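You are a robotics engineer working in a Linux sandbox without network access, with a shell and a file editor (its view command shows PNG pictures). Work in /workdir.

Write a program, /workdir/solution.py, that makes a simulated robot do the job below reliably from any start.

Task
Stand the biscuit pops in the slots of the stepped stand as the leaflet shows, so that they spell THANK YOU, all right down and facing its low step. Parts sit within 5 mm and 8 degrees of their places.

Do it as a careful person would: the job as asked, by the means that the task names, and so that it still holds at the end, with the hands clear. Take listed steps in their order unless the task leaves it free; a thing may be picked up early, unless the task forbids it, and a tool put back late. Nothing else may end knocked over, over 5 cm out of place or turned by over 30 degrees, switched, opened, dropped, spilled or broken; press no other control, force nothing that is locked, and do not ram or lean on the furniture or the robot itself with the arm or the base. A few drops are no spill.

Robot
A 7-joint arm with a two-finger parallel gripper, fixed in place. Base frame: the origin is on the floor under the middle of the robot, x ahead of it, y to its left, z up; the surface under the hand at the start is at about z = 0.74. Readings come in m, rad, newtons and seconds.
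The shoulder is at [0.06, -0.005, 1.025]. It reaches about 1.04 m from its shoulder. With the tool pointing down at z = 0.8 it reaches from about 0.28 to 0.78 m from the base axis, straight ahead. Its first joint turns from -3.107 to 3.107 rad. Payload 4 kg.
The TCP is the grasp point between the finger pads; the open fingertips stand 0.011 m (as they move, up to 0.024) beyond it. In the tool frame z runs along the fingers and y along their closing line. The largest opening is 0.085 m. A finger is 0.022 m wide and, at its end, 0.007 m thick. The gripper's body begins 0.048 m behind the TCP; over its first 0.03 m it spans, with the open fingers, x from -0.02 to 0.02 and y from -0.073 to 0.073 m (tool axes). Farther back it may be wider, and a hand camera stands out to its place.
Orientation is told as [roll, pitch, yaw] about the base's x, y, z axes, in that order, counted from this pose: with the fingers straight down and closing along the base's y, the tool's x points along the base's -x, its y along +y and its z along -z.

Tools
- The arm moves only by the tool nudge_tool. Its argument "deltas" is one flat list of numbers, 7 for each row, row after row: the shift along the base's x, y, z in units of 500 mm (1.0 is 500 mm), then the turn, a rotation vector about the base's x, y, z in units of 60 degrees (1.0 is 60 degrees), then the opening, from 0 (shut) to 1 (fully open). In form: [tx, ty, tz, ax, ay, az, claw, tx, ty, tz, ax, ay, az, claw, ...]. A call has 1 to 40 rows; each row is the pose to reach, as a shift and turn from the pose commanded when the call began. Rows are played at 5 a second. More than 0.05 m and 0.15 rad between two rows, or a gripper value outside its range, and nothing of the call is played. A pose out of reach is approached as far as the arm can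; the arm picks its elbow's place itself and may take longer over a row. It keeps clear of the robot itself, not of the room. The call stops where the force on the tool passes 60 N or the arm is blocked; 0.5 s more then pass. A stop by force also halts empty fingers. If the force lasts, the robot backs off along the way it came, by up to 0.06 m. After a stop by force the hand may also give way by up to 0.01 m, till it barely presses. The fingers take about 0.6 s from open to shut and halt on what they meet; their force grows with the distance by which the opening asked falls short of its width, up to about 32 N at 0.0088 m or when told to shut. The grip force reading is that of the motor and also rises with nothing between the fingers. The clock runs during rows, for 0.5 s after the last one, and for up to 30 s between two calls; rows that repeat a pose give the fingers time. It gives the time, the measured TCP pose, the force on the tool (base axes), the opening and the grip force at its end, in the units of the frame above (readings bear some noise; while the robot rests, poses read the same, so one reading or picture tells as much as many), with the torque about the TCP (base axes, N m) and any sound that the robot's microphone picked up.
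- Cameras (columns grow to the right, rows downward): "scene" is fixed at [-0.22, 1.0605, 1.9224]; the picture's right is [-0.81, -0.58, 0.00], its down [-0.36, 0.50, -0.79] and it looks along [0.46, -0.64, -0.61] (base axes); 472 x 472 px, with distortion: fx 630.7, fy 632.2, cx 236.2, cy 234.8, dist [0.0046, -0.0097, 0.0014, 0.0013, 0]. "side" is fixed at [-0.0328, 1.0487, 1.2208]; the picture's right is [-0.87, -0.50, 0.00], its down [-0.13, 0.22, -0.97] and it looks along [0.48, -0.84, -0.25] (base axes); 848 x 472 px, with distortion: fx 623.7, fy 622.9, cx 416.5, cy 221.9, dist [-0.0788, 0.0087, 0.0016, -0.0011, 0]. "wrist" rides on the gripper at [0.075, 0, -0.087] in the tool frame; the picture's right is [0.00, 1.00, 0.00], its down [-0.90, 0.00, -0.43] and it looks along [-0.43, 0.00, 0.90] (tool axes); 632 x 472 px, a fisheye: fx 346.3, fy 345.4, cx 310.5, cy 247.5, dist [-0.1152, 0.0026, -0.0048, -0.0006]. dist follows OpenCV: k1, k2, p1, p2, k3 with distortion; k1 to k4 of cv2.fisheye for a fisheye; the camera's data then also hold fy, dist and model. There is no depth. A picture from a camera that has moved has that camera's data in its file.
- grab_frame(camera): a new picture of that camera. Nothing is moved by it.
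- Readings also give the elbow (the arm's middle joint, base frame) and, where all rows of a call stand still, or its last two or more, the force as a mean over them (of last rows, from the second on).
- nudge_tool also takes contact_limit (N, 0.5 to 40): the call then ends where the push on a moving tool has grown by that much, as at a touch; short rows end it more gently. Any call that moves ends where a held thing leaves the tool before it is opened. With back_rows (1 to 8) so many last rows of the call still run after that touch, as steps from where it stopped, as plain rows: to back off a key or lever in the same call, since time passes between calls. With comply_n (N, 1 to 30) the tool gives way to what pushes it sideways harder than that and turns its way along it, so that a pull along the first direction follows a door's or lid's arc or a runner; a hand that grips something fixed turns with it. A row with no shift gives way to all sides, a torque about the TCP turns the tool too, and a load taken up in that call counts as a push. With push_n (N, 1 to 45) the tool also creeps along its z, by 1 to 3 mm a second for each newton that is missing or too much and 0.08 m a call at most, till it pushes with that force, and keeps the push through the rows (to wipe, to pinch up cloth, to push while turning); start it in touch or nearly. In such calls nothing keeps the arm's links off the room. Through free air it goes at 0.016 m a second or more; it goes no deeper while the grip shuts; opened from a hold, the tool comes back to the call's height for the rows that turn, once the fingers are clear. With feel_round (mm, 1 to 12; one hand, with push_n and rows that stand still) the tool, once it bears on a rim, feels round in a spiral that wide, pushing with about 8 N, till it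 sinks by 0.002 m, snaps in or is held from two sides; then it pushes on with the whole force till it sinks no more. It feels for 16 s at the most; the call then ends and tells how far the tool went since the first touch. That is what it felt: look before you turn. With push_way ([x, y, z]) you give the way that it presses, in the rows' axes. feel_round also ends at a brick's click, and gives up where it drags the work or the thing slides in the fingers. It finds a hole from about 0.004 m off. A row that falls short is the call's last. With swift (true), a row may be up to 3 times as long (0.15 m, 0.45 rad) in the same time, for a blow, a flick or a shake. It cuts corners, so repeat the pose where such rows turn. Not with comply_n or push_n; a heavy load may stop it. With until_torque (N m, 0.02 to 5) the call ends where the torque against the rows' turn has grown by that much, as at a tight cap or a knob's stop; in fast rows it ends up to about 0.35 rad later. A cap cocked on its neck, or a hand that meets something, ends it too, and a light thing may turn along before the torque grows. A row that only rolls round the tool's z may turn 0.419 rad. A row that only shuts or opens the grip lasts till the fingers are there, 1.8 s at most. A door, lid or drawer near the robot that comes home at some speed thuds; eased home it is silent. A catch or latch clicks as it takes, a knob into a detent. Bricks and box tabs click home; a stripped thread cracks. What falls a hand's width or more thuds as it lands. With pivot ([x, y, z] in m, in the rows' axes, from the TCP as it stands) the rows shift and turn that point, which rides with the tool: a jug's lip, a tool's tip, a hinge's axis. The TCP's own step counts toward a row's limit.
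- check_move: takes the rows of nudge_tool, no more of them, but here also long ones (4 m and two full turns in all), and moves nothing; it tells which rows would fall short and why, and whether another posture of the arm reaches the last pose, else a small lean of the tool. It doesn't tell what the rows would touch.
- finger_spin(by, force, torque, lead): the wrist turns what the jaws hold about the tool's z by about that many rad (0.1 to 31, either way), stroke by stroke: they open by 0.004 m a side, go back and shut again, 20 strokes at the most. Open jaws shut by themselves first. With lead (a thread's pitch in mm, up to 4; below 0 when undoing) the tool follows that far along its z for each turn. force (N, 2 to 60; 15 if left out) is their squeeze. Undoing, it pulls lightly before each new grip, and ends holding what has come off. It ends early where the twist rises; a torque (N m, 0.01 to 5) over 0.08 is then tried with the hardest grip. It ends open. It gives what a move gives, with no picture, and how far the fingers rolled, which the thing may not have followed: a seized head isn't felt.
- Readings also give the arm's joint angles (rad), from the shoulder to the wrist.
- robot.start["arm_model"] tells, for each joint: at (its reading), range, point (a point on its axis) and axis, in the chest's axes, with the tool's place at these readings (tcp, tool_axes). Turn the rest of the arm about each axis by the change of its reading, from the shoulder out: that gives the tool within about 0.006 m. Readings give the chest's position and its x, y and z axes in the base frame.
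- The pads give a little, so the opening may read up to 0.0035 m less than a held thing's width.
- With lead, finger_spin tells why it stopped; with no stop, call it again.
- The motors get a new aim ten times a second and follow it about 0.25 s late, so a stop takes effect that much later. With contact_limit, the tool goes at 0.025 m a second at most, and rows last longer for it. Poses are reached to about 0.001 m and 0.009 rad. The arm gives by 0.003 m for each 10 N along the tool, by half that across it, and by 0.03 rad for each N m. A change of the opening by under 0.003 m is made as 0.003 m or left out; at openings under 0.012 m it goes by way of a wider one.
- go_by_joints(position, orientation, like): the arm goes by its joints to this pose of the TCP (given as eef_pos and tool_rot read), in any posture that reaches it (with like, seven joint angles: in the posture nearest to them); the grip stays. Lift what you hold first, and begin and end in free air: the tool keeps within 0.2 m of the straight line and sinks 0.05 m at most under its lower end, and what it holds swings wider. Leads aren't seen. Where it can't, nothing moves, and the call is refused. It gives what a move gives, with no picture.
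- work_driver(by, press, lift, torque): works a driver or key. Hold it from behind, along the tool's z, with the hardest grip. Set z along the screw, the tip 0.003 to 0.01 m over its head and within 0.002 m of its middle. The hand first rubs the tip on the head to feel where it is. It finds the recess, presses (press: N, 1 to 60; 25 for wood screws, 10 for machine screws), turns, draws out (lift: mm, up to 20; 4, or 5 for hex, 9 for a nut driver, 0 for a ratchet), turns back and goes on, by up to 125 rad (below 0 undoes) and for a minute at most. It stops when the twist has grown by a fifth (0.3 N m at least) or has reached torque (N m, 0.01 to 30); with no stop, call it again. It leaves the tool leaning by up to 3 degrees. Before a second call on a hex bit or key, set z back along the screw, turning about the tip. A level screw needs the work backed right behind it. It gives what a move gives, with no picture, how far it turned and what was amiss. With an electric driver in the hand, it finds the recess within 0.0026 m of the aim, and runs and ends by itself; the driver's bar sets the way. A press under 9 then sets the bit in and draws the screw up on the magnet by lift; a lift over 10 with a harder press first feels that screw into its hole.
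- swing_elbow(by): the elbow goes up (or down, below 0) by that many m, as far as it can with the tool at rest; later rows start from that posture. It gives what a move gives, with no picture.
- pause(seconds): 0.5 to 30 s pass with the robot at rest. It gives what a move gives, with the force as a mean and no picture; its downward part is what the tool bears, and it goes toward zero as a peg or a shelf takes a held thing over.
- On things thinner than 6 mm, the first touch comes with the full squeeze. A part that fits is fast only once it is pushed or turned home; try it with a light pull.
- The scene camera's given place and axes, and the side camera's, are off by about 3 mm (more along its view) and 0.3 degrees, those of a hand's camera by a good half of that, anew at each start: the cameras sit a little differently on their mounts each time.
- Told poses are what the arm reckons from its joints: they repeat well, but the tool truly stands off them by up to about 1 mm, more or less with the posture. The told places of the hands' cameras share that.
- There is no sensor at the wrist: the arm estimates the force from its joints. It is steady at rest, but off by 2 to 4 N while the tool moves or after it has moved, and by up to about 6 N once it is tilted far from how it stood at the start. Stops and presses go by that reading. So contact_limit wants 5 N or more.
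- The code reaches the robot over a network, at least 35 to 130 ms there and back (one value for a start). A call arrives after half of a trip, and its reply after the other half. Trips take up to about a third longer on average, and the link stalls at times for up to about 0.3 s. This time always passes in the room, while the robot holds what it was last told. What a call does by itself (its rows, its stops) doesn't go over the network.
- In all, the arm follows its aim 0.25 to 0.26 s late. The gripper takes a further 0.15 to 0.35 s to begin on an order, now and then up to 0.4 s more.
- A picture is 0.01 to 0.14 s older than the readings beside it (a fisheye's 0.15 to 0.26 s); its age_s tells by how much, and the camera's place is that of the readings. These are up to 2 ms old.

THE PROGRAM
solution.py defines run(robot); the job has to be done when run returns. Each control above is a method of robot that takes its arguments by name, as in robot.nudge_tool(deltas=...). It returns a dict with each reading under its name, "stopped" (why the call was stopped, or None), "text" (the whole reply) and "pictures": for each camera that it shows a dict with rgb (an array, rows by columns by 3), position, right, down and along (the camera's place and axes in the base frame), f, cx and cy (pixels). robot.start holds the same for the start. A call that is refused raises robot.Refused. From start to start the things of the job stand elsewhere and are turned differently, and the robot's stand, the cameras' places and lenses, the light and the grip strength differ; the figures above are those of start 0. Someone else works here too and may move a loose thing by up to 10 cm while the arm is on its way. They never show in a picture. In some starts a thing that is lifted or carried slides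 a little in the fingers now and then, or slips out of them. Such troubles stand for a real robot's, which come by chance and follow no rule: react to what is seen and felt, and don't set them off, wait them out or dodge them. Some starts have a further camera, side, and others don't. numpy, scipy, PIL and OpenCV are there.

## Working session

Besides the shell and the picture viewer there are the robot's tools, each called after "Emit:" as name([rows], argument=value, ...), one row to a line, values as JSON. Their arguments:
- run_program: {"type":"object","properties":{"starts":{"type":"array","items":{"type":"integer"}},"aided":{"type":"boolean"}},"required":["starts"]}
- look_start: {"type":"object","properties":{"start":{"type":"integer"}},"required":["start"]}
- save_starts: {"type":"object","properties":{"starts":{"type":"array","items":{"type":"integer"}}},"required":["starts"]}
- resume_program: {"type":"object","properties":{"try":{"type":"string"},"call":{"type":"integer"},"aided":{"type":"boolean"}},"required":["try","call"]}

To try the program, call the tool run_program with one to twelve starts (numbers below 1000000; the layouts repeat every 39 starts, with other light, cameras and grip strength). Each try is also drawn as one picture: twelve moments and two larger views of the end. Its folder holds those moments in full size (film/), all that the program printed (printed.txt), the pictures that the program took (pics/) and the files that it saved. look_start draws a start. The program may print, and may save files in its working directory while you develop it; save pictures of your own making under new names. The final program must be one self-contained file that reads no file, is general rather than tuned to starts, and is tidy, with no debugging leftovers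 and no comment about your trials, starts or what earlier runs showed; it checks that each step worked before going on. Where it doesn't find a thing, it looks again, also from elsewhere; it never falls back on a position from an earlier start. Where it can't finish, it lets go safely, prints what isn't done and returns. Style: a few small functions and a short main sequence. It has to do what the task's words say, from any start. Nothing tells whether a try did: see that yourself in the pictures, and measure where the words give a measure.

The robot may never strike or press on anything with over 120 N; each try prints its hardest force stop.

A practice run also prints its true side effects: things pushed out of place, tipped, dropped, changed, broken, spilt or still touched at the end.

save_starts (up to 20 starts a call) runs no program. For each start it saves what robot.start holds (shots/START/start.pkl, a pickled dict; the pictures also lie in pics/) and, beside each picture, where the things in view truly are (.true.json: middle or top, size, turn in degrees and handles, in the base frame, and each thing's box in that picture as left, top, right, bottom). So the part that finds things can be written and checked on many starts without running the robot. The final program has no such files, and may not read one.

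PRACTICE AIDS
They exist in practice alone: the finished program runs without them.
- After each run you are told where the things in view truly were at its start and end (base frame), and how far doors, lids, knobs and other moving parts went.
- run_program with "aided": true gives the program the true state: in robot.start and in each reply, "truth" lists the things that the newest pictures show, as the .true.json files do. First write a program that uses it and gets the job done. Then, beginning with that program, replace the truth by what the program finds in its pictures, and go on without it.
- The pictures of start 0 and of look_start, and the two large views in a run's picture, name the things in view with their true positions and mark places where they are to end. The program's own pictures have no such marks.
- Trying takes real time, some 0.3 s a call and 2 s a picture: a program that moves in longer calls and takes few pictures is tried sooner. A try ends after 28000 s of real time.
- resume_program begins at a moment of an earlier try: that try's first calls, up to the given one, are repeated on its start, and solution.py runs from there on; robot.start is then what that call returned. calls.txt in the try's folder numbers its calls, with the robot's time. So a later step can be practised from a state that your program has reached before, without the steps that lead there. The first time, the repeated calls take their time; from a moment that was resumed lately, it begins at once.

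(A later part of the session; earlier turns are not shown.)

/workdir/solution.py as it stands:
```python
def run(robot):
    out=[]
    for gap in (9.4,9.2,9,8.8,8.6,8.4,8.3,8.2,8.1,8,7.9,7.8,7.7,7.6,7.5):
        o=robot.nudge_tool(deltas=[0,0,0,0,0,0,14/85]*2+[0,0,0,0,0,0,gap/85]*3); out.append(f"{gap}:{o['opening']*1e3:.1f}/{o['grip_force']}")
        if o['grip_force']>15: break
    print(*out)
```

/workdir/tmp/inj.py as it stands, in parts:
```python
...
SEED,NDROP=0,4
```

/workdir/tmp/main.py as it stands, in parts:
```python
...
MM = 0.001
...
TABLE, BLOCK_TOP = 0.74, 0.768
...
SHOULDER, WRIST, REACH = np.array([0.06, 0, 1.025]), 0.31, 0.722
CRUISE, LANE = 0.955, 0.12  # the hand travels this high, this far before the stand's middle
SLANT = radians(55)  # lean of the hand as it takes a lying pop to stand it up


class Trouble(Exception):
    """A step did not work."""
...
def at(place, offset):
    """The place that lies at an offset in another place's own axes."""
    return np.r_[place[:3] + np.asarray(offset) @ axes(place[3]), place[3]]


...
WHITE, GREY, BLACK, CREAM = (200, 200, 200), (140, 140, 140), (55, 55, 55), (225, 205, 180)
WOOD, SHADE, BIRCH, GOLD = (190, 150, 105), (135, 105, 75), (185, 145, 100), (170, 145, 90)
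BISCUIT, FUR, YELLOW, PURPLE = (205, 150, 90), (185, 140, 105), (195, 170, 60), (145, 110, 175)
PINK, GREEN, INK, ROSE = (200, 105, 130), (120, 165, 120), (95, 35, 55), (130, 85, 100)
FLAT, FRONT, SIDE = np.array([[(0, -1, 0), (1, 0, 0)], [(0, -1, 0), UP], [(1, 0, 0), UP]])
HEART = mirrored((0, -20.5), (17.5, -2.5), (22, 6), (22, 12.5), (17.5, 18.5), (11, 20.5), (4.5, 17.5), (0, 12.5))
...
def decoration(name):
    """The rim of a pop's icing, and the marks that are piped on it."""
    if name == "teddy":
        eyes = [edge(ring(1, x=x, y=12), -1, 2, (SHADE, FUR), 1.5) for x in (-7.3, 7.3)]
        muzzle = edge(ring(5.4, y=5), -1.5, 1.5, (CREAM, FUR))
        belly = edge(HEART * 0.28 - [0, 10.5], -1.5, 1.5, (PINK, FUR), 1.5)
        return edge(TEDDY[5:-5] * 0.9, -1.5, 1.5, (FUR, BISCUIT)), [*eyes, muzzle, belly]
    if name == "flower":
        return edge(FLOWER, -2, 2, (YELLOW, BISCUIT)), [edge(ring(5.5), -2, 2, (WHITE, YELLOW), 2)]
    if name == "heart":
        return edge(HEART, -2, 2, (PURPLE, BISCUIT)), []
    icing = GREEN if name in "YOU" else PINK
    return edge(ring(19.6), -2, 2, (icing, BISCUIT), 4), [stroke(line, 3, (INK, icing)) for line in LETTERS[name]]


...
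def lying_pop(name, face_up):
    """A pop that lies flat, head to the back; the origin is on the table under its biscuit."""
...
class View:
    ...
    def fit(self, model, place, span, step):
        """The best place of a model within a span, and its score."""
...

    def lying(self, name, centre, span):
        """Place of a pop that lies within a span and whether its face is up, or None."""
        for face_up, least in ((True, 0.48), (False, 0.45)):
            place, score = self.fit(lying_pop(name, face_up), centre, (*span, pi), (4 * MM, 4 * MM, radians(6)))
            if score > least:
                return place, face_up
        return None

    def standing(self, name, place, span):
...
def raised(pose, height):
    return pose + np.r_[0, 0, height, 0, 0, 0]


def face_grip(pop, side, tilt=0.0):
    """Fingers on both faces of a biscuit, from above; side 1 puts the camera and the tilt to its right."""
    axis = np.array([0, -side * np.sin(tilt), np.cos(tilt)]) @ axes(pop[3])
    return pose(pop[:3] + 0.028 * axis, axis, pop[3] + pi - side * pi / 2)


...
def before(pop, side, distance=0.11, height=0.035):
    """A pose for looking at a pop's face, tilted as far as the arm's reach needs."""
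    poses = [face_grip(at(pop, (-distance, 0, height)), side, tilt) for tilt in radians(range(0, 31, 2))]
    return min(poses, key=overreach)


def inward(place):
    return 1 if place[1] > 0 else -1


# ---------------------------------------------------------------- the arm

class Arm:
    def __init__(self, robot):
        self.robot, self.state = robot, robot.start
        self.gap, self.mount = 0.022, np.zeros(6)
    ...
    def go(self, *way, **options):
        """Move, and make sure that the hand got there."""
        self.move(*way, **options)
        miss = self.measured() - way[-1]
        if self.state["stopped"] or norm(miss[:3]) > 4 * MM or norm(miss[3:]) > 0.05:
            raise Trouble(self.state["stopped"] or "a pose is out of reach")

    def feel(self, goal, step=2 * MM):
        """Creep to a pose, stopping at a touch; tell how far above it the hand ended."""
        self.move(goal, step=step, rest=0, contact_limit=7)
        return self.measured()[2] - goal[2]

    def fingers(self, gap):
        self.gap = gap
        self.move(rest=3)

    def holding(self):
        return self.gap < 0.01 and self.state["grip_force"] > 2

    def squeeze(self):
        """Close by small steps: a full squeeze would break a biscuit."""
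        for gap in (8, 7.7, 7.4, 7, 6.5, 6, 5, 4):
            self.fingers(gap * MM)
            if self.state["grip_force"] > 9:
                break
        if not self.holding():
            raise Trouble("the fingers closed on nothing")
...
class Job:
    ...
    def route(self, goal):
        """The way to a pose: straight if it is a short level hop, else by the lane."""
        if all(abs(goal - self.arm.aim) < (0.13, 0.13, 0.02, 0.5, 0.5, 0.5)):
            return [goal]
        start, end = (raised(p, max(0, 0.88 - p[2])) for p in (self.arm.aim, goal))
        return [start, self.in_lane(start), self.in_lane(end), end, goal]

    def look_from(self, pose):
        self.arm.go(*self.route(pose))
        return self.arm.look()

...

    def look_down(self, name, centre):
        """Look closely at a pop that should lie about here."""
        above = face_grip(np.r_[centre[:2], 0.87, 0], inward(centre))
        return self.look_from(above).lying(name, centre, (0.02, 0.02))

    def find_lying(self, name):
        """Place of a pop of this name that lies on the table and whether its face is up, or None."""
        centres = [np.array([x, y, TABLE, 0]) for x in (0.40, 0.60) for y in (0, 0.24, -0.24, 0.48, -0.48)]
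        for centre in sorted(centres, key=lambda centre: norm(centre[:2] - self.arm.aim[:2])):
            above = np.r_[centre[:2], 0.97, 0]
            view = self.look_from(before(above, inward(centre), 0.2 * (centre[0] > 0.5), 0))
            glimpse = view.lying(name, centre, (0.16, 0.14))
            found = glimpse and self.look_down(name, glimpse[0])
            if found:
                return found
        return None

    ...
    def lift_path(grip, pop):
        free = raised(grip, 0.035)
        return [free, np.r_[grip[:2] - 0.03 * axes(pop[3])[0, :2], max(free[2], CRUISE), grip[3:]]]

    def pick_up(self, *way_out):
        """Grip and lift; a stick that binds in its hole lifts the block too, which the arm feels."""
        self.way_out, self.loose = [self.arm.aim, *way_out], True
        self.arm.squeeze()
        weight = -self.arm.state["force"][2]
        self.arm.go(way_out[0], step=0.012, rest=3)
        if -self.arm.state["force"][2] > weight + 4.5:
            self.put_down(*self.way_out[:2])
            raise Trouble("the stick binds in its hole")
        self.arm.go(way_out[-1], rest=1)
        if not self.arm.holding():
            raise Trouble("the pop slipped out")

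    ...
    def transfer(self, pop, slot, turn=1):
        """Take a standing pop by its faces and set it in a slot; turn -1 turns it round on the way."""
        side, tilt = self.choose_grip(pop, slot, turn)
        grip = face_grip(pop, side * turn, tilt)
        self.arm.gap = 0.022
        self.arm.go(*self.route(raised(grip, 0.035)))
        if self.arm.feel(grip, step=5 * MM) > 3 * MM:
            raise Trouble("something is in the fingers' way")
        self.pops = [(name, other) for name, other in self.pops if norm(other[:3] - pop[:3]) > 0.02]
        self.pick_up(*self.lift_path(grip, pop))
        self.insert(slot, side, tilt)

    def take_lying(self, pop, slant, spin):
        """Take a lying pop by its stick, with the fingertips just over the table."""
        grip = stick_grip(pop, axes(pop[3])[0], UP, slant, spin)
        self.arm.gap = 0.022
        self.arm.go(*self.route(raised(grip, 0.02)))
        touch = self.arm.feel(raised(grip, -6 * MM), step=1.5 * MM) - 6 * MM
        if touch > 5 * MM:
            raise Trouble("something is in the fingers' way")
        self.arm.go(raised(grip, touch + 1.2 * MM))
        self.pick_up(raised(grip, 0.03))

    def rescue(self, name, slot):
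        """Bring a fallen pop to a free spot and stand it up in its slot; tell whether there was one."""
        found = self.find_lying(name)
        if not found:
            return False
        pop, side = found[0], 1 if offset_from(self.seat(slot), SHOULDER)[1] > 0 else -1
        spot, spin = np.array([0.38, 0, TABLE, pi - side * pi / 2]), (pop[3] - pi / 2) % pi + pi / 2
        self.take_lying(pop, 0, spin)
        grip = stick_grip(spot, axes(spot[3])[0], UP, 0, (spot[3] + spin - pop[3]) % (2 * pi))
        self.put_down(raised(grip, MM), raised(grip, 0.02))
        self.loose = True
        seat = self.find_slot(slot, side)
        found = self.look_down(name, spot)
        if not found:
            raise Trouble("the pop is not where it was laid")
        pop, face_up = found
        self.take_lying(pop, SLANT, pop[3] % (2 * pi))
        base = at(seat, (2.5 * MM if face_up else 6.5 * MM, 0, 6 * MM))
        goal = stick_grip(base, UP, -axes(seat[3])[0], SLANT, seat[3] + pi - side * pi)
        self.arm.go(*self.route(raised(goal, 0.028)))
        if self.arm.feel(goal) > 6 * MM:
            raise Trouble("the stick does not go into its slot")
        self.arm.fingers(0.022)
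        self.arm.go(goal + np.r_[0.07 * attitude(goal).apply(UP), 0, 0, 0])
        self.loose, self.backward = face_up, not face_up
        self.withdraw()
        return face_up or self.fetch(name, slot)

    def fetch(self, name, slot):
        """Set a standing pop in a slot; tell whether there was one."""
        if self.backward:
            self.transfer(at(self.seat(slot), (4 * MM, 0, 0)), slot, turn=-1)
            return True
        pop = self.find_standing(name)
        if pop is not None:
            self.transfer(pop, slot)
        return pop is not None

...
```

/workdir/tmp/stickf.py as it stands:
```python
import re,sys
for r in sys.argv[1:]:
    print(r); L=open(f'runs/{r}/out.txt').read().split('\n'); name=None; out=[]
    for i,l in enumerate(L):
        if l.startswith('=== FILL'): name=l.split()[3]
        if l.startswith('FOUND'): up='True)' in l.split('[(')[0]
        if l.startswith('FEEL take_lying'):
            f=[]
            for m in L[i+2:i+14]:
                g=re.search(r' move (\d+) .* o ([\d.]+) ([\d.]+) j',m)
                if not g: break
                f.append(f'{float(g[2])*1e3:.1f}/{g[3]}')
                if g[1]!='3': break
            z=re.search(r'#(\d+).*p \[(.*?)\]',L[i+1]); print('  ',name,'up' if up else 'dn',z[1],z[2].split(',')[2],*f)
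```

```bash
cd /workdir; python3 - <<'E'
s=open('tmp/main.py').read()
def rep(a,b):
    global s
    assert s.count(a)==1,(s.count(a),a)
    s=s.replace(a,b)
rep('''WOOD, SHADE, BIRCH, GOLD = (190, 150, 105), (135, 105, 75), (185, 145, 100), (170, 145, 90)
BISCUIT, FUR, YELLOW, PURPLE = (205, 150, 90), (185, 140, 105), (195, 170, 60), (145, 110, 175)
PINK, GREEN, INK, ROSE = (200, 105, 130), (120, 165, 120), (95, 35, 55), (130, 85, 100)
''','''WOOD, SHADE, BIRCH, GOLD = (190, 150, 105), (155, 118, 78), (185, 145, 100), (170, 145, 90)
BISCUIT, FUR, BROWN, YELLOW = (205, 150, 90), (185, 140, 105), (135, 105, 75), (195, 170, 60)
PINK, GREEN, PURPLE, INK, ROSE = (200, 105, 130), (120, 165, 120), (145, 110, 175), (95, 35, 55), (130, 85, 100)
''')
rep("-1, 2, (SHADE, FUR), 1.5)","-1, 2, (BROWN, FUR), 1.5)")
rep('''    def lying(self, name, centre, span):
        """Place of a pop that lies within a span and whether its face is up, or None."""
        for face_up, least in ((True, 0.48), (False, 0.45)):
            place, score = self.fit(lying_pop(name, face_up), centre, (*span, pi), (4 * MM, 4 * MM, radians(6)))
            if score > least:
                return place, face_up
        return None
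''','''    def lying(self, name, centre, span):
        """Place of a pop that lies within a span and whether its face is up, or None."""
        fits = [(*self.fit(lying_pop(name, face_up), centre, span, (4 * MM, 4 * MM, radians(6))), face_up)
                for face_up in (True, False)]
        place, score, face_up = max(fits, key=lambda fit: fit[1])
        return (place, face_up) if score > 0.5 and norm(place[:2]) > 0.28 else None
''')
rep('''        return self.gap < 0.01 and self.state["grip_force"] > 2

    def squeeze(self):
        """Close by small steps: a full squeeze would break a biscuit."""
        for gap in (8, 7.7, 7.4, 7, 6.5, 6, 5, 4):
            self.fingers(gap * MM)
            if self.state["grip_force"] > 9:
                break
''','''        return self.gap < 0.01 and self.state["grip_force"] > 1.2

    def squeeze(self, gaps, enough):
        """Close step by step, each from a wider opening: a full squeeze would break a pop."""
        for gap in gaps:
            self.fingers(0.014)
            self.fingers(gap)
            if self.state["grip_force"] > enough:
                break
''')
rep('''SLANT = radians(55)  # lean of the hand as it takes a lying pop to stand it up
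''','''SLANT = radians(55)  # lean of the hand as it takes a lying pop to stand it up
BY_FACES = np.array([7.5, 6, 4.5]) * MM, 9  # the openings to try, and the grip force that is enough
BY_STICK = np.arange(9.2, 7, -0.3) * MM, 2.8
''')
rep('''    def look_down(self, name, centre):
        """Look closely at a pop that should lie about here."""
        above = face_grip(np.r_[centre[:2], 0.87, 0], inward(centre))
        return self.look_from(above).lying(name, centre, (0.02, 0.02))
''','''    def look_down(self, name, place):
        """Look closely at a pop that should lie about here."""
        above = before(np.r_[place[:2], 0.87, 0], inward(place), 0, 0)
        return self.look_from(above).lying(name, place, (0.012, 0.012, radians(18)))
''')
rep('''        centres = [np.array([x, y, TABLE, 0]) for x in (0.40, 0.60) for y in (0, 0.24, -0.24, 0.48, -0.48)]
        for centre in sorted(centres, key=lambda centre: norm(centre[:2] - self.arm.aim[:2])):
            above = np.r_[centre[:2], 0.97, 0]
            view = self.look_from(before(above, inward(centre), 0.2 * (centre[0] > 0.5), 0))
            glimpse = view.lying(name, centre, (0.16, 0.14))
''','''        for x, y in [(0.38, y) for y in (0, 0.26, -0.26, 0.52, -0.52)] + [(0.54, y) for y in (-0.39, -0.13, 0.13, 0.39)]:
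            centre = np.array([x, y, TABLE, 0])
            glimpse = self.look_from(before(centre, inward(centre), 0, 0.25)).lying(name, centre, (0.22, 0.16, pi))
''')
rep('''    def pick_up(self, *way_out):''','''    def pick_up(self, squeeze, *way_out):''')
rep('''        self.arm.squeeze()
''','''        self.arm.squeeze(*squeeze)
''')
rep('''        grip = face_grip(pop, side * turn, tilt)
        self.arm.gap = 0.022
        self.arm.go(*self.route(raised(grip, 0.035)))
        if self.arm.feel(grip, step=5 * MM) > 3 * MM:
            raise Trouble("something is in the fingers' way")
        self.pops = [(name, other) for name, other in self.pops if norm(other[:3] - pop[:3]) > 0.02]
        self.pick_up(*self.lift_path(grip, pop))
''','''        self.arm.gap = 0.022
        self.arm.go(*self.route(raised(face_grip(pop, side * turn, tilt), 0.035)))
        for back in (0, -4 * MM, 4 * MM):
            grip = face_grip(at(pop, (back, 0, 0)), side * turn, tilt)
            if back:
                self.arm.go(raised(self.arm.aim, 0.015), raised(grip, 0.03))
            if self.arm.feel(grip, step=5 * MM) < 3 * MM:
                break
        else:
            raise Trouble("something is in the fingers' way")
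        self.pops = [(name, other) for name, other in self.pops if norm(other[:3] - pop[:3]) > 0.02]
        self.pick_up(BY_FACES, *self.lift_path(grip, pop))
''')
rep("self.pick_up(raised(grip, 0.03))","self.pick_up(BY_STICK, raised(grip, 0.03))")
rep('''        spot, spin = np.array([0.38, 0, TABLE, pi - side * pi / 2]), (pop[3] - pi / 2) % pi + pi / 2
''','''        spot, spin = np.array([0.38, 0, TABLE, pi - side * pi / 2]), homeward_spin(pop)
''')
rep('''def inward(place):
    return 1 if place[1] > 0 else -1
''','''def inward(place):
    return 1 if place[1] > 0 else -1


def homeward_spin(pop):
    """Of the two spins that grip a lying stick, the one with the camera on the robot's side."""
    bearing = np.arctan2(pop[1], pop[0] - SHOULDER[0])
    return bearing + ((pop[3] - bearing + pi / 2) % pi - pi / 2) % (2 * pi)
''')
rep("(4 * MM, 0, 0)), slot, turn=-1)","(3 * MM, 0, 0)), slot, turn=-1)")
open('tmp/main.py','w').write(s)
E
cat > tmp/mk.sh <<'E'
#!/bin/bash
# mk.sh [seed ndrop [near far]]
cd /workdir
if [ -z "$1" ]; then cat tmp/main.py tmp/dev.py > solution.py
else cat tmp/main.py tmp/dev.py tmp/inj.py > solution.py; sed -i "s/^SEED,NDROP=0,4/SEED,NDROP=$1,$2/" solution.py
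[ -n "$3" ] && echo "_Inj.far=($3,$4)" >> solution.py; fi
python3 -c "import ast;ast.parse(open('solution.py').read())"
E
chmod +x tmp/mk.sh; tmp/mk.sh 0 5
```

```text
(no output)
```

Emit:
run_program(starts=[106,105,107], aided=true)

```text
start 106: the program ran to its end; ended at 1592 s after 628 calls; force stops 0; side effects: pp k7 broken; picture: runs/026_start106/film.png
truly, at the start (base frame, m): stepped stand middle [0.563, -0.04, 0.795], turned -90.0 degrees; teddy biscuit pop middle [0.622, 0.274, 0.794], turned -85.0 degrees; flower biscuit pop middle [0.621, -0.419, 0.793], turned -98.0 degrees; teddy biscuit pop middle [0.557, -0.322, 0.794], turned -98.0 degrees; letter t biscuit pop middle [0.548, 0.239, 0.794], turned -85.0 degrees; letter h biscuit pop middle [0.631, 0.158, 0.794], turned -85.0 degrees; letter a biscuit pop middle [0.635, -0.303, 0.794], turned -98.0 degrees; letter n biscuit pop middle [0.548, -0.38, 0.794], turned -98.0 degrees; letter k biscuit pop middle [0.616, 0.332, 0.794], turned -85.0 degrees; heart biscuit pop middle [0.544, 0.297, 0.793], turned -85.0 degrees; letter y biscuit pop middle [0.564, -0.265, 0.794], turned -98.0 degrees; letter o biscuit pop middle [0.626, 0.216, 0.794], turned -85.0 degrees; letter u biscuit pop middle [0.553, 0.181, 0.794], turned -85.0 degrees; heart biscuit pop middle [0.628, -0.361, 0.793], turned -98.0 degrees; drying block middle [0.589, 0.242, 0.754], turned -85.0 degrees
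truly, at the end (base frame, m): stepped stand middle [0.563, -0.04, 0.795], turned -90.0 degrees; teddy biscuit pop middle [0.338, -0.192, 0.747], turned -172.0 degrees; flower biscuit pop middle [0.338, -0.239, 0.744], turned 40.0 degrees; teddy biscuit pop middle [0.611, 0.038, 0.876], turned -89.0 degrees; letter t biscuit pop middle [0.562, 0.067, 0.836], turned -90.0 degrees; letter h biscuit pop middle [0.559, 0.014, 0.836], turned -90.0 degrees; letter a biscuit pop middle [0.559, -0.04, 0.836], turned -90.0 degrees; letter n biscuit pop middle [0.561, -0.093, 0.836], turned -90.0 degrees; letter k biscuit pop middle [0.56, -0.149, 0.836], turned -90.0 degrees; heart biscuit pop middle [0.512, -0.149, 0.795], turned -90.0 degrees; letter y biscuit pop middle [0.509, 0.014, 0.796], turned -90.0 degrees; letter o biscuit pop middle [0.509, -0.041, 0.796], turned -90.0 degrees; letter u biscuit pop middle [0.496, 0.236, 0.761], turned 100.0 degrees; heart biscuit pop middle [0.511, 0.068, 0.795], turned -90.0 degrees; drying block middle [0.589, 0.242, 0.754], turned -85.0 degrees
[101s] flower: INJECTED DROP at [ 0.44 -0.15  0.96]
[233s] found flower None [('flower b', [0.349, -0.224, 0.755], 101.0, 76)]
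[302s] flower: no such pop is in sight
[326s] teddy: INJECTED DROP at [ 0.44 -0.    0.96]
[387s] found teddy ([0.334, -0.162], 98, False) 
[393s] teddy: something is in the fingers' way
[460s] found teddy ([0.334, -0.162], 98, False) 
[466s] teddy: something is in the fingers' way
[533s] found teddy ([0.334, -0.164], 99, False) 
[539s] teddy: something is in the fingers' way
[606s] found teddy ([0.334, -0.165], 99, False) 
[612s] teddy: something is in the fingers' way
[790s] K: INJECTED DROP at [0.44 0.29 0.96]
[836s] found K ([0.281, 0.3], 19, True) 
[1020s] Y: INJECTED DROP at [ 0.44 -0.1   0.96]
[1052s] found Y ([0.367, -0.092], 103, False) 
[1230s] U: INJECTED DROP at [0.52 0.18 0.95]
[1275s] found U ([0.467, 0.231], -166, True) 
[1286s] U: a pose is out of reach
[1340s] found U ([0.474, 0.234], -165, True) 
[1352s] U: a pose is out of reach
[1405s] found U ([0.475, 0.234], -163, True) 
[1416s] U: a pose is out of reach
[1470s] found U ([0.474, 0.235], -162, True) 
[1482s] U: a pose is out of reach
[1580s] Not in place: flower, teddy, U

start 105: the program ran to its end; ended at 2529 s after 1122 calls; force stops 0; side effects: none; picture: runs/026_start105/film.png
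truly, at the start (base frame, m): stepped stand middle [0.6, 0.046, 0.795], turned -98.0 degrees; teddy biscuit pop middle [0.634, 0.358, 0.794], turned -103.0 degrees; flower biscuit pop middle [0.628, -0.32, 0.793], turned -92.0 degrees; teddy biscuit pop middle [0.555, -0.23, 0.794], turned -92.0 degrees; letter t biscuit pop middle [0.552, 0.347, 0.794], turned -103.0 degrees; letter h biscuit pop middle [0.607, 0.245, 0.794], turned -103.0 degrees; letter a biscuit pop middle [0.631, -0.204, 0.794], turned -92.0 degrees; letter n biscuit pop middle [0.552, -0.288, 0.794], turned -92.0 degrees; letter k biscuit pop middle [0.646, 0.415, 0.794], turned -103.0 degrees; heart biscuit pop middle [0.566, 0.403, 0.793], turned -103.0 degrees; letter y biscuit pop middle [0.556, -0.172, 0.794], turned -92.0 degrees; letter o biscuit pop middle [0.62, 0.302, 0.794], turned -103.0 degrees; letter u biscuit pop middle [0.54, 0.29, 0.794], turned -103.0 degrees; heart biscuit pop middle [0.63, -0.262, 0.793], turned -92.0 degrees; waiting block middle [0.595, -0.246, 0.754], turned -92.0 degrees; pop display leaflet middle [0.85, 0.064, 0.873], turned -88.0 degrees
truly, at the end (base frame, m): stepped stand middle [0.6, 0.046, 0.795], turned -98.0 degrees; teddy biscuit pop middle [0.637, -0.039, 0.876], turned -98.0 degrees; flower biscuit pop middle [0.379, 0.028, 0.744], turned -176.0 degrees; teddy biscuit pop middle [0.657, 0.119, 0.876], turned -98.0 degrees; letter t biscuit pop middle [0.478, 0.377, 0.746], turned 60.0 degrees; letter h biscuit pop middle [0.381, 0.045, 0.748], turned 129.0 degrees; letter a biscuit pop middle [0.596, 0.047, 0.836], turned -98.0 degrees; letter n biscuit pop middle [0.589, -0.007, 0.836], turned -98.0 degrees; letter k biscuit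 pop middle [0.422, 0.622, 0.746], turned -169.0 degrees; heart biscuit pop middle [0.269, 0.408, 0.745], turned 73.0 degrees; letter y biscuit pop middle [0.554, 0.107, 0.796], turned -98.0 degrees; letter o biscuit pop middle [0.547, 0.054, 0.796], turned -98.0 degrees; letter u biscuit pop middle [0.54, 0.003, 0.796], turned -98.0 degrees; heart biscuit pop middle [0.562, 0.161, 0.795], turned -98.0 degrees; waiting block middle [0.595, -0.246, 0.754], turned -92.0 degrees
[102s] flower: INJECTED DROP at [ 0.46 -0.08  0.96]
[136s] found flower ([0.324, -0.145], 147, False) 
[217s] flower: the stick does not go into its slot
[333s] found flower ([0.382, -0.002], -90, False) 
[406s] flower: the stick does not go into its slot
[525s] found flower ([0.38, -0.001], -90, False) 
[598s] flower: the stick does not go into its slot
[715s] found flower ([0.379, 0.001], -91, False) 
[794s] flower: the stick does not go into its slot
[860s] teddy: the stick does not go into its slot
[955s] T: INJECTED DROP at [0.52 0.35 0.96]
[985s] found T ([0.38, -0.002], -91, False) 
[1063s] T: the stick does not go into its slot
[1177s] found T ([0.379, -0.002], -92, False) 
[1255s] T: the stick does not go into its slot
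[1367s] found T ([0.379, -0.0], -92, False) 
[1445s] T: the stick does not go into its slot
[1559s] found T ([0.378, -0.002], -92, False) 
[1638s] T: the stick does not go into its slot
[1700s] H: INJECTED DROP at [0.5  0.23 0.95]
[1735s] found H ([0.402, 0.059], 37, False) 
[1741s] H: something is in the fingers' way
[1775s] found H ([0.402, 0.059], 36, False) 
[1782s] H: something is in the fingers' way
[1815s] found H ([0.402, 0.059], 37, False) 
[1822s] H: something is in the fingers' way
[1856s] found H ([0.402, 0.059], 36, False) 
[1862s] H: something is in the fingers' way
[1947s] K: INJECTED DROP at [0.62 0.42 0.96]
[1983s] found K ([0.403, 0.06], 37, False) 
[1990s] K: something is in the fingers' way
[2023s] found K ([0.401, 0.06], 38, False) 
[2030s] K: something is in the fingers' way
[2062s] found K ([0.401, 0.06], 37, False) 
[2069s] K: something is in the fingers' way
[2102s] found K ([0.402, 0.06], 38, False) 
[2109s] K: something is in the fingers' way
[2259s] heart: INJECTED DROP at [0.54 0.41 0.95]
[2294s] found heart ([0.398, 0.058], 38, False) 
[2301s] heart: something is in the fingers' way
[2334s] found heart ([0.398, 0.059], 38, False) 
[2341s] heart: something is in the fingers' way
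[2374s] found heart ([0.398, 0.059], 38, False) 
[2381s] heart: something is in the fingers' way
[2415s] found heart ([0.399, 0.059], 38, False) 
[2421s] heart: something is in the fingers' way
[2518s] Not in place: flower, T, H, K, heart

start 107: the program ran to its end; ended at 1678 s after 754 calls; force stops 1, the hardest at 60 N; side effects: none; picture: runs/026_start107/film.png
truly, at the start (base frame, m): stepped stand middle [0.612, -0.056, 0.795], turned -105.0 degrees; teddy biscuit pop middle [0.651, 0.264, 0.794], turned -90.0 degrees; flower biscuit pop middle [0.652, -0.417, 0.793], turned -90.0 degrees; teddy biscuit pop middle [0.576, -0.33, 0.794], turned -90.0 degrees; letter t biscuit pop middle [0.574, 0.235, 0.794], turned -90.0 degrees; letter h biscuit pop middle [0.65, 0.148, 0.794], turned -90.0 degrees; letter a biscuit pop middle [0.651, -0.301, 0.794], turned -90.0 degrees; letter n biscuit pop middle [0.575, -0.388, 0.794], turned -90.0 degrees; letter k biscuit pop middle [0.65, 0.322, 0.794], turned -90.0 degrees; heart biscuit pop middle [0.575, 0.293, 0.793], turned -90.0 degrees; letter y biscuit pop middle [0.575, -0.272, 0.794], turned -90.0 degrees; letter o biscuit pop middle [0.65, 0.206, 0.794], turned -90.0 degrees; letter u biscuit pop middle [0.574, 0.177, 0.794], turned -90.0 degrees; heart biscuit pop middle [0.652, -0.359, 0.793], turned -90.0 degrees
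truly, at the end (base frame, m): stepped stand middle [0.613, -0.056, 0.795], turned -105.0 degrees; teddy biscuit pop middle [0.642, -0.147, 0.876], turned -105.0 degrees; flower biscuit pop middle [0.662, -0.069, 0.875], turned -105.0 degrees; teddy biscuit pop middle [0.682, 0.006, 0.876], turned -105.0 degrees; letter t biscuit pop middle [0.64, 0.049, 0.836], turned -105.0 degrees; letter h biscuit pop middle [0.623, -0.003, 0.836], turned -105.0 degrees; letter a biscuit pop middle [0.593, -0.309, 0.774], turned 123.0 degrees; letter n biscuit pop middle [0.596, -0.108, 0.836], turned -105.0 degrees; letter k biscuit pop middle [0.381, -0.027, 0.746], turned 180.0 degrees; heart biscuit pop middle [0.535, -0.148, 0.795], turned -105.0 degrees; letter y biscuit pop middle [0.575, 0.009, 0.796], turned -105.0 degrees; letter o biscuit pop middle [0.561, -0.043, 0.796], turned -105.0 degrees; letter u biscuit pop middle [0.548, -0.095, 0.796], turned -105.0 degrees; heart biscuit pop middle [0.59, 0.059, 0.795], turned -105.0 degrees; drying block middle [0.616, 0.235, 0.754], turned -90.0 degrees
[154s] T: INJECTED DROP at [0.53 0.12 0.95]
[182s] found T ([0.423, -0.026], 68, False) 
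[330s] H: INJECTED DROP at [0.53 0.05 0.96]
[358s] found H ([0.489, -0.075], 92, False) 
[506s] A: INJECTED DROP at [ 0.51 -0.27  0.95]
[612s] found A ([0.567, -0.332], -152, True) 
[623s] A: a pose is out of reach
[724s] found A ([0.569, -0.333], -150, True) 
[736s] A: a pose is out of reach
[819s] A: a pose is out of reach
[926s] found A ([0.569, -0.333], -150, True) 
[938s] A: stopped in row 7: the force on the tool passed its limit at 60 N (the readings are from after the stop); the commanded pose is now the measured one
[968s] N: INJECTED DROP at [ 0.48 -0.08  0.96]
[1006s] found N ([0.334, 0.116], -41, True) 
[1131s] K: INJECTED DROP at [0.51 0.02 0.95]
[1165s] found K ([0.446, 0.079], -147, False) 
[1225s] K: the slot is not in sight
[1260s] found K ([0.382, 0.001], 89, False) 
[1298s] K: the slot is not in sight
[1333s] found K ([0.382, -0.0], 88, False) 
[1372s] K: the slot is not in sight
[1407s] found K ([0.38, 0.001], 89, False) 
[1449s] K: the slot is not in sight
[1670s] Not in place: A, K
```

```bash
cd /workdir; ls runs | tail -4; python3 tmp/stickf.py 026_start106 026_start107 2>&1 | cut -c1-170; python3 tmp/stickf.py 026_start105 2>&1 | head -5 | cut -c1-170; grep -n "FEEL rescue\|FEEL insert" runs/026_start105/out.txt | head -12
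```

```text
025_start106
026_start105
026_start106
026_start107
026_start106
Traceback (most recent call last):
  File "/workdir/tmp/stickf.py", line 14, in <module>
    z=re.search(r'#(\d+).*p \[(.*?)\]',L[i+1]); print('  ',name,'up' if up else 'dn',z[1],z[2].split(',')[2],*f)
                                                                                     ~^^^
TypeError: 'NoneType' object is not subscriptable
026_start105
   flower dn 63  0.7652 13.9/0.0 9.9/0.1 13.9/0.1 9.6/2.5 14.5/0.1 9.6/1.8 14.5/0.1 9.2/11.9 9.2/12.4
   flower dn 87  0.7638 13.5/0.0 9.6/0.4 14.5/0.0 9.6/0.9 14.5/0.1 9.6/0.8 14.5/0.0 9.2/12.7 9.2/12.6
   flower dn 142  0.7653 13.5/0.1 9.6/0.1 14.5/0.1 9.6/0.8 14.5/0.0 9.6/0.9 14.5/0.1 9.2/11.9 9.2/11.7
   flower dn 164  0.7639 13.5/0.1 9.6/0.1 14.5/0.1 9.6/0.6 14.5/0.1 9.6/0.9 14.5/0.0 9.2/11.8 9.2/12.5
43:FEEL insert -0.1
133:FEEL rescue 14.8
231:FEEL rescue 14.7
329:FEEL rescue 13.6
427:FEEL rescue 14.4
464:FEEL insert 17.7
471:FEEL insert 18.5
478:FEEL insert 19.1
530:FEEL insert 0.0
614:FEEL rescue 13.3
712:FEEL rescue 14.6
810:FEEL rescue 13.7
```

View /workdir/runs/026_start106/film.png

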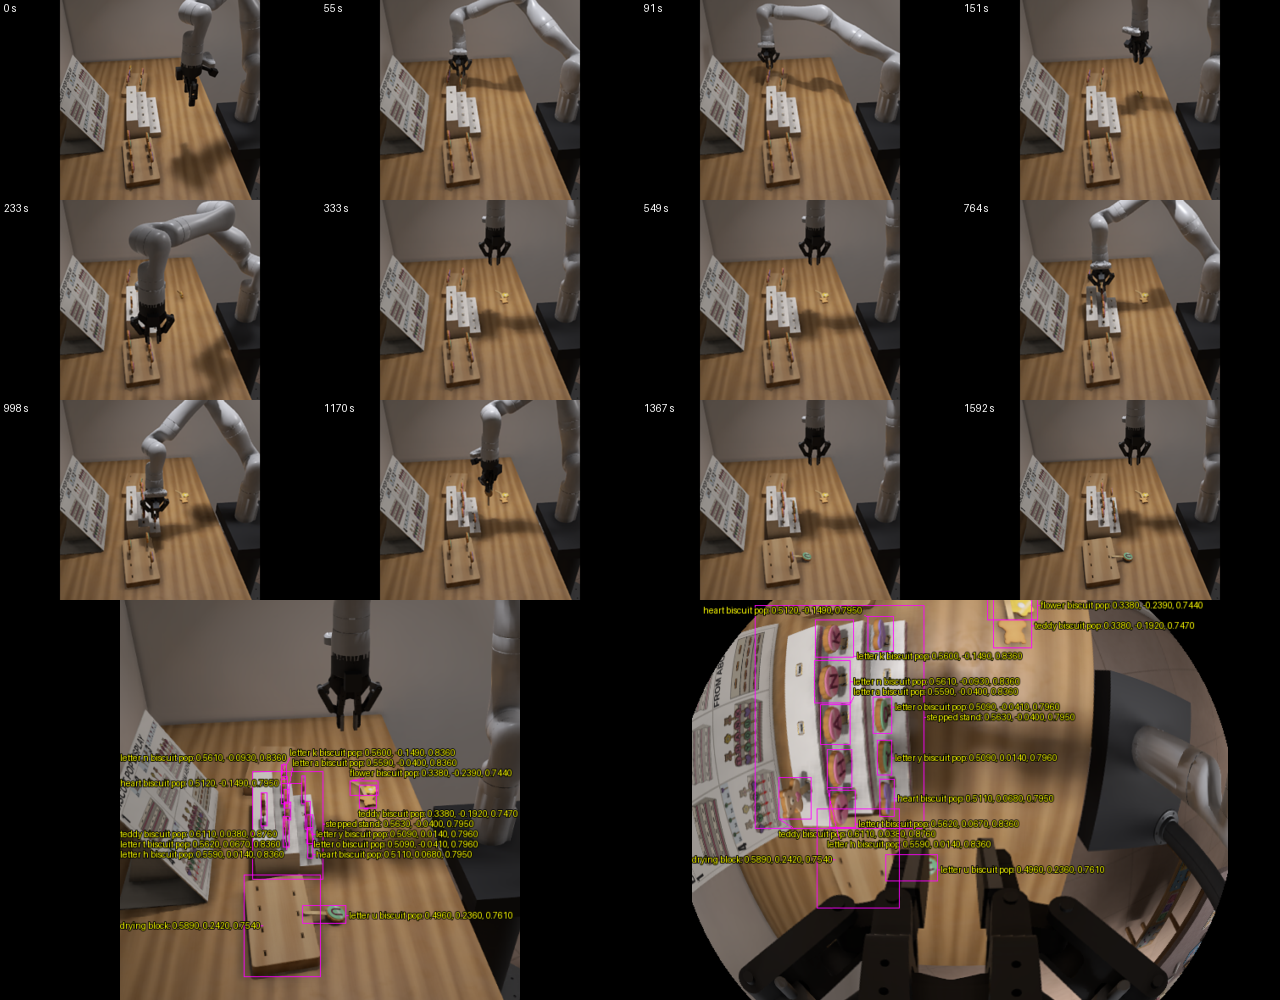

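```bash
cd /workdir; sed -n 104,134p runs/026_start105/out.txt | grep -v "move 3 " | cut -c1-175; echo ...; sed -n 112,134p runs/023_start105/out.txt | grep -v "move 3 "| cut -c1-175; echo; sed -n 445,480p runs/026_start105/out.txt | cut -c1-140
```

```text
  #76 t169.2 move 4 p [0.3801, 0.0518, 0.7838] F [1.1, -0.3, 1.1] T [0.22, 0.05, 0.16] o 0.0092 11.6 j [-0.03, 0.55, -0.25, 2.25, 0.36, 0.38, -2.09]  
  #77 t171.8 move 10 p [0.3806, 0.0519, 0.765] F [0.4, -1.9, 1.9] T [0.15, -0.09, 0.21] o 0.0092 12.0 j [0.01, 0.6, -0.2, 2.26, 0.39, 0.31, -2.11]  
FEEL put_down 0.0
  #80 t178.8 move 20 p [0.4473, 0.0587, 0.9545] F [0.8, -0.9, 0.4] T [0.07, 0.13, 0.12] o 0.0215 0.0 j [-0.46, 0.42, -0.84, 1.8, 0.35, 1.08, -0.11]  
  #81 t181.7 move 12 p [0.482, 0.0624, 0.9549] F [-0.1, 0.3, 0.6] T [-0.12, -0.02, 0.06] o 0.0215 0.1 j [-0.54, 0.61, -1.08, 1.68, 0.56, 1.2, 0.75]  
  #82 PIC 15 look_from find_slot
RIMS 0.37 [-0.1  0.   0. ] 0.1
RIM 0.34 [0.1 0.1 0. ]
  #83 t184.3 move 10 p [0.3801, -0.0002, 0.8976] F [0.8, -1.0, 1.4] T [0.23, 0.0, 0.29] o 0.0215 0.0 j [-0.88, 0.52, -1.2, 2.1, 0.62, 0.93, 0.91]  
  #84 PIC 16 look_from look_down
  #85 t188.6 move 18 p [0.3817, 0.0295, 0.7821] F [-1.3, -0.8, 3.8] T [-0.39, -0.29, -0.06] o 0.0215 0.0 j [-1.32, 1.44, -1.15, 2.01, 0.5, 0.78, 1.59]  
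  #86 t192.6 move 18 p [0.3822, 0.0299, 0.7628] F [-0.7, -0.3, 4.2] T [-0.54, -0.16, 0.1] o 0.0215 0.1 j [-1.31, 1.48, -1.12, 2.0, 0.53, 0.76, 1.61] stopped in row 18: the for
FEEL take_lying 6.0
  #96 t207.1 move 6 p [0.381, 0.0292, 0.7921] F [-0.5, 0.0, 3.3] T [-0.36, -0.26, -0.09] o 0.0092 12.6 j [-1.32, 1.42, -1.17, 2.02, 0.49, 0.78, 1.59]  
  #97 t208.0 move 2 p [0.381, 0.0293, 0.7921] F [-0.5, -0.1, 3.2] T [-0.39, -0.26, -0.08] o 0.0092 12.3 j [-1.32, 1.42, -1.17, 2.02, 0.49, 0.78, 1.59]  
  #98 t212.5 move 20 p [0.5118, 0.0584, 0.9457] F [-1.2, -0.6, -0.9] T [-0.16, -0.39, 0.41] o 0.0092 12.4 j [-0.6, 0.43, -1.14, 2.2, 1.41, 0.69, 1.46]  
  #99 t214.5 move 7 p [0.6334, 0.0402, 0.9081] F [-0.4, -0.7, -1.1] T [-0.1, -0.28, 0.0] o 0.0092 12.5 j [-0.48, 0.71, -0.97, 1.92, 1.54, 0.74, 1.58]  
  #100 t217.2 move 15 p [0.6336, 0.0405, 0.8952] F [-0.4, -0.5, 0.6] T [0.09, -0.27, 0.23] o 0.0092 12.4 j [-0.46, 0.73, -0.94, 1.93, 1.61, 0.73, 1.52] stopped in row 11: the 
FEEL rescue 14.8
PRINT flower: the stick does not go into its slot
...
  #79 t171.7 move 12 p [0.4806, 0.0617, 0.9552] F [0.5, 0.6, 0.0] T [-0.04, -0.11, 0.19] o 0.0215 0.0 j [-0.45, 0.52, -0.88, 1.69, 0.43, 1.14, 0.88]  
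  #80 PIC 16 look_from find_slot
RIMS 0.38 [0.3 0.1 0. ] 0.0
RIM 0.34 [-0.   0.1  0. ]
  #81 t174.3 move 10 p [0.3798, -0.0005, 0.8976] F [0.4, -0.6, 0.5] T [0.16, -0.05, 0.22] o 0.0215 0.1 j [-0.74, 0.4, -0.95, 2.1, 0.44, 0.84, 1.1]  
  #82 PIC 17 look_from look_down
LYING 0.35 [0.3758 0.001  0.74   4.6338]
LYING 0.62 [0.3795 0.001  0.74   4.7058]
  #83 t178.6 move 18 p [0.379, 0.0278, 0.783] F [-1.1, -0.6, 3.7] T [-0.4, -0.28, 0.04] o 0.0215 0.2 j [-1.24, 1.27, -0.95, 2.02, 0.17, 0.71, 1.93]  
  #84 t182.7 move 18 p [0.3792, 0.0278, 0.7628] F [-0.2, 0.3, 5.2] T [-0.61, -0.15, -0.01] o 0.0215 1.0 j [-1.23, 1.32, -0.92, 2.0, 0.19, 0.68, 1.95] stopped in row 18: the fo
FEEL take_lying 6.0
  #91 t191.8 move 6 p [0.3795, 0.0285, 0.7928] F [-1.1, 0.3, 1.7] T [-0.22, -0.18, -0.13] o 0.0092 12.6 j [-1.25, 1.26, -0.97, 2.02, 0.16, 0.72, 1.93]  
  #92 t192.8 move 2 p [0.3794, 0.0286, 0.7928] F [-1.1, 0.3, 1.8] T [-0.23, -0.19, -0.11] o 0.0092 13.4 j [-1.25, 1.26, -0.97, 2.02, 0.16, 0.72, 1.93]  
  #93 t197.5 move 20 p [0.5113, 0.0587, 0.9451] F [-1.1, -1.5, 0.5] T [0.16, -0.18, 0.33] o 0.0092 13.2 j [-0.25, 0.26, -0.64, 2.22, 1.27, 0.43, 1.56]  
  #94 t199.4 move 7 p [0.6337, 0.041, 0.9085] F [-1.3, 0.8, -0.6] T [-0.16, -0.29, 0.02] o 0.0092 13.7 j [-0.23, 0.55, -0.55, 1.92, 1.36, 0.46, 1.65]  
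  #95 t202.9 move 15 p [0.6335, 0.0413, 0.8797] F [-1.4, -0.8, 0.1] T [0.11, -0.29, 0.29] o 0.0092 13.1 j [-0.18, 0.6, -0.48, 1.95, 1.53, 0.42, 1.46]  
FEEL rescue -0.7

GRIP 1 0.0
  #344 t825.1 move 5 p [0.6347, 0.3577, 0.8823] F [-0.3, -0.6, -0.5] T [0.13, -0.2, 0.25] o 0.0215 0.1 j [0.51, 1.05, -0.16, 0.66, 0.14, 1.4
  #345 t827.3 move 8 p [0.6349, 0.3579, 0.8471] F [0.0, 0.4, -0.7] T [-0.04, -0.05, 0.31] o 0.0215 0.0 j [0.51, 1.08, -0.15, 0.72, 0.14, 1.3
FEEL transfer -0.9
  #346 t828.8 move 3 p [0.6348, 0.3579, 0.8472] F [0.0, 0.4, -0.7] T [-0.04, -0.04, 0.32] o 0.0135 0.1 j [0.51, 1.08, -0.15, 0.72, 0.14, 1.3
  #347 t830.4 move 3 p [0.6349, 0.3579, 0.8473] F [0.0, 0.3, -0.7] T [-0.04, -0.06, 0.33] o 0.0092 3.1 j [0.51, 1.08, -0.15, 0.72, 0.14, 1.3
  #348 t831.7 move 3 p [0.6349, 0.3579, 0.8473] F [0.0, 0.4, -0.7] T [-0.04, -0.04, 0.32] o 0.0139 0.2 j [0.51, 1.08, -0.15, 0.72, 0.14, 1.3
  #349 t833.0 move 3 p [0.6349, 0.358, 0.8473] F [0.0, 0.3, -0.7] T [-0.02, -0.02, 0.33] o 0.0092 13.8 j [0.51, 1.08, -0.15, 0.72, 0.14, 1.3
  #350 t834.8 move 6 p [0.6351, 0.358, 0.8825] F [0.8, 0.1, -0.5] T [0.1, 0.06, 0.14] o 0.0092 13.4 j [0.52, 1.05, -0.14, 0.66, 0.13, 1.43, 
  #351 t835.9 move 3 p [0.6055, 0.3646, 0.9555] F [0.3, -0.3, 0.0] T [0.28, -0.13, 0.11] o 0.0092 13.6 j [0.55, 0.95, -0.14, 0.65, 0.12, 1.5
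  #352 t840.2 move 18 p [0.4702, -0.0171, 0.9544] F [0.2, -0.2, 0.7] T [0.09, 0.04, 0.21] o 0.0092 13.5 j [-0.16, 0.34, -0.16, 1.77, 0.06, 1
  #353 PIC 57 look_from find_slot
RIMS 0.28 [2.  1.2 0. ] -0.3
RIM 0.34 [ 0.2 -0.1  0. ]
  #354 t842.0 move 6 p [0.626, -0.0375, 0.9692] F [1.5, 0.2, 1.0] T [-0.01, 0.12, 0.05] o 0.0092 13.5 j [-0.14, 0.67, -0.13, 1.15, 0.09, 1.3
  #355 PIC 58 insert transfer
TIP 0.55 [ 1.2 -0.   0. ] slide 0.0 1 [-0.3  0.8 48. ]
  #356 t843.0 move 2 p [0.638, -0.039, 0.9689] F [0.5, 0.6, 0.0] T [-0.03, -0.12, 0.25] o 0.0092 13.6 j [-0.13, 0.7, -0.13, 1.09, 0.09, 1.34
  #357 t846.4 move 20 p [0.6382, -0.039, 0.9487] F [0.7, -0.2, 0.3] T [0.17, 0.02, 0.29] o 0.0092 13.2 j [-0.13, 0.72, -0.12, 1.13, 0.08, 1.
FEEL insert 17.7
  #358 t847.4 move 2 p [0.6374, -0.0401, 0.9702] F [0.9, -0.1, -1.5] T [0.15, 0.12, 0.22] o 0.0092 13.6 j [-0.13, 0.71, -0.12, 1.08, 0.08, 1
  #359 t848.5 move 3 p [0.6249, -0.0379, 0.9705] F [1.1, 0.8, 0.2] T [0.11, -0.03, 0.18] o 0.0092 13.3 j [-0.13, 0.68, -0.12, 1.14, 0.08, 1.
  #360 PIC 59 insert transfer
TIP 0.49 [-0.9  0.   0. ] slide -1.0 1 [-2.1 -0.4 49. ]
  #361 t849.5 move 2 p [0.6399, -0.0356, 0.9701] F [0.6, 0.3, 0.7] T [0.01, 0.03, 0.11] o 0.0092 13.5 j [-0.12, 0.72, -0.11, 1.06, 0.08, 1.3
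  #362 t853.1 move 20 p [0.64, -0.0359, 0.9495] F [0.6, 0.9, 2.0] T [0.0, 0.04, 0.24] o 0.0092 13.3 j [-0.12, 0.73, -0.11, 1.1, 0.08, 1.32, 
FEEL insert 18.5
  #363 t854.0 move 2 p [0.6404, -0.036, 0.9704] F [0.5, 0.1, 0.6] T [0.28, 0.0, -0.12] o 0.0092 13.7 j [-0.11, 0.72, -0.1, 1.06, 0.07, 1.37,
  #364 t855.2 move 3 p [0.6258, -0.0381, 0.9703] F [2.5, 0.2, 1.1] T [0.12, 0.23, 0.14] o 0.0092 13.8 j [-0.12, 0.68, -0.1, 1.13, 0.07, 1.34
  #365 PIC 60 insert transfer
TIP 0.52 [-0.8 -0.   0. ] slide -1.0 1 [-1.1 -0.3 49. ]
  #366 t856.2 move 2 p [0.6391, -0.0438, 0.9701] F [1.7, 0.2, 0.1] T [0.07, 0.14, 0.19] o 0.0092 13.1 j [-0.12, 0.71, -0.1, 1.06, 0.07, 1.37
  #367 t859.5 move 20 p [0.6395, -0.0434, 0.9501] F [-0.2, -0.4, -0.5] T [0.21, -0.08, 0.34] o 0.0092 14.1 j [-0.12, 0.73, -0.1, 1.1, 0.07, 
FEEL insert 19.1
  #368 t860.5 move 2 p [0.6389, -0.0439, 0.9706] F [1.4, 0.6, 0.4] T [0.07, 0.09, 0.09] o 0.0092 13.5 j [-0.12, 0.7, -0.09, 1.08, 0.06, 1.35
PRINT teddy: the stick does not go into its slot
```

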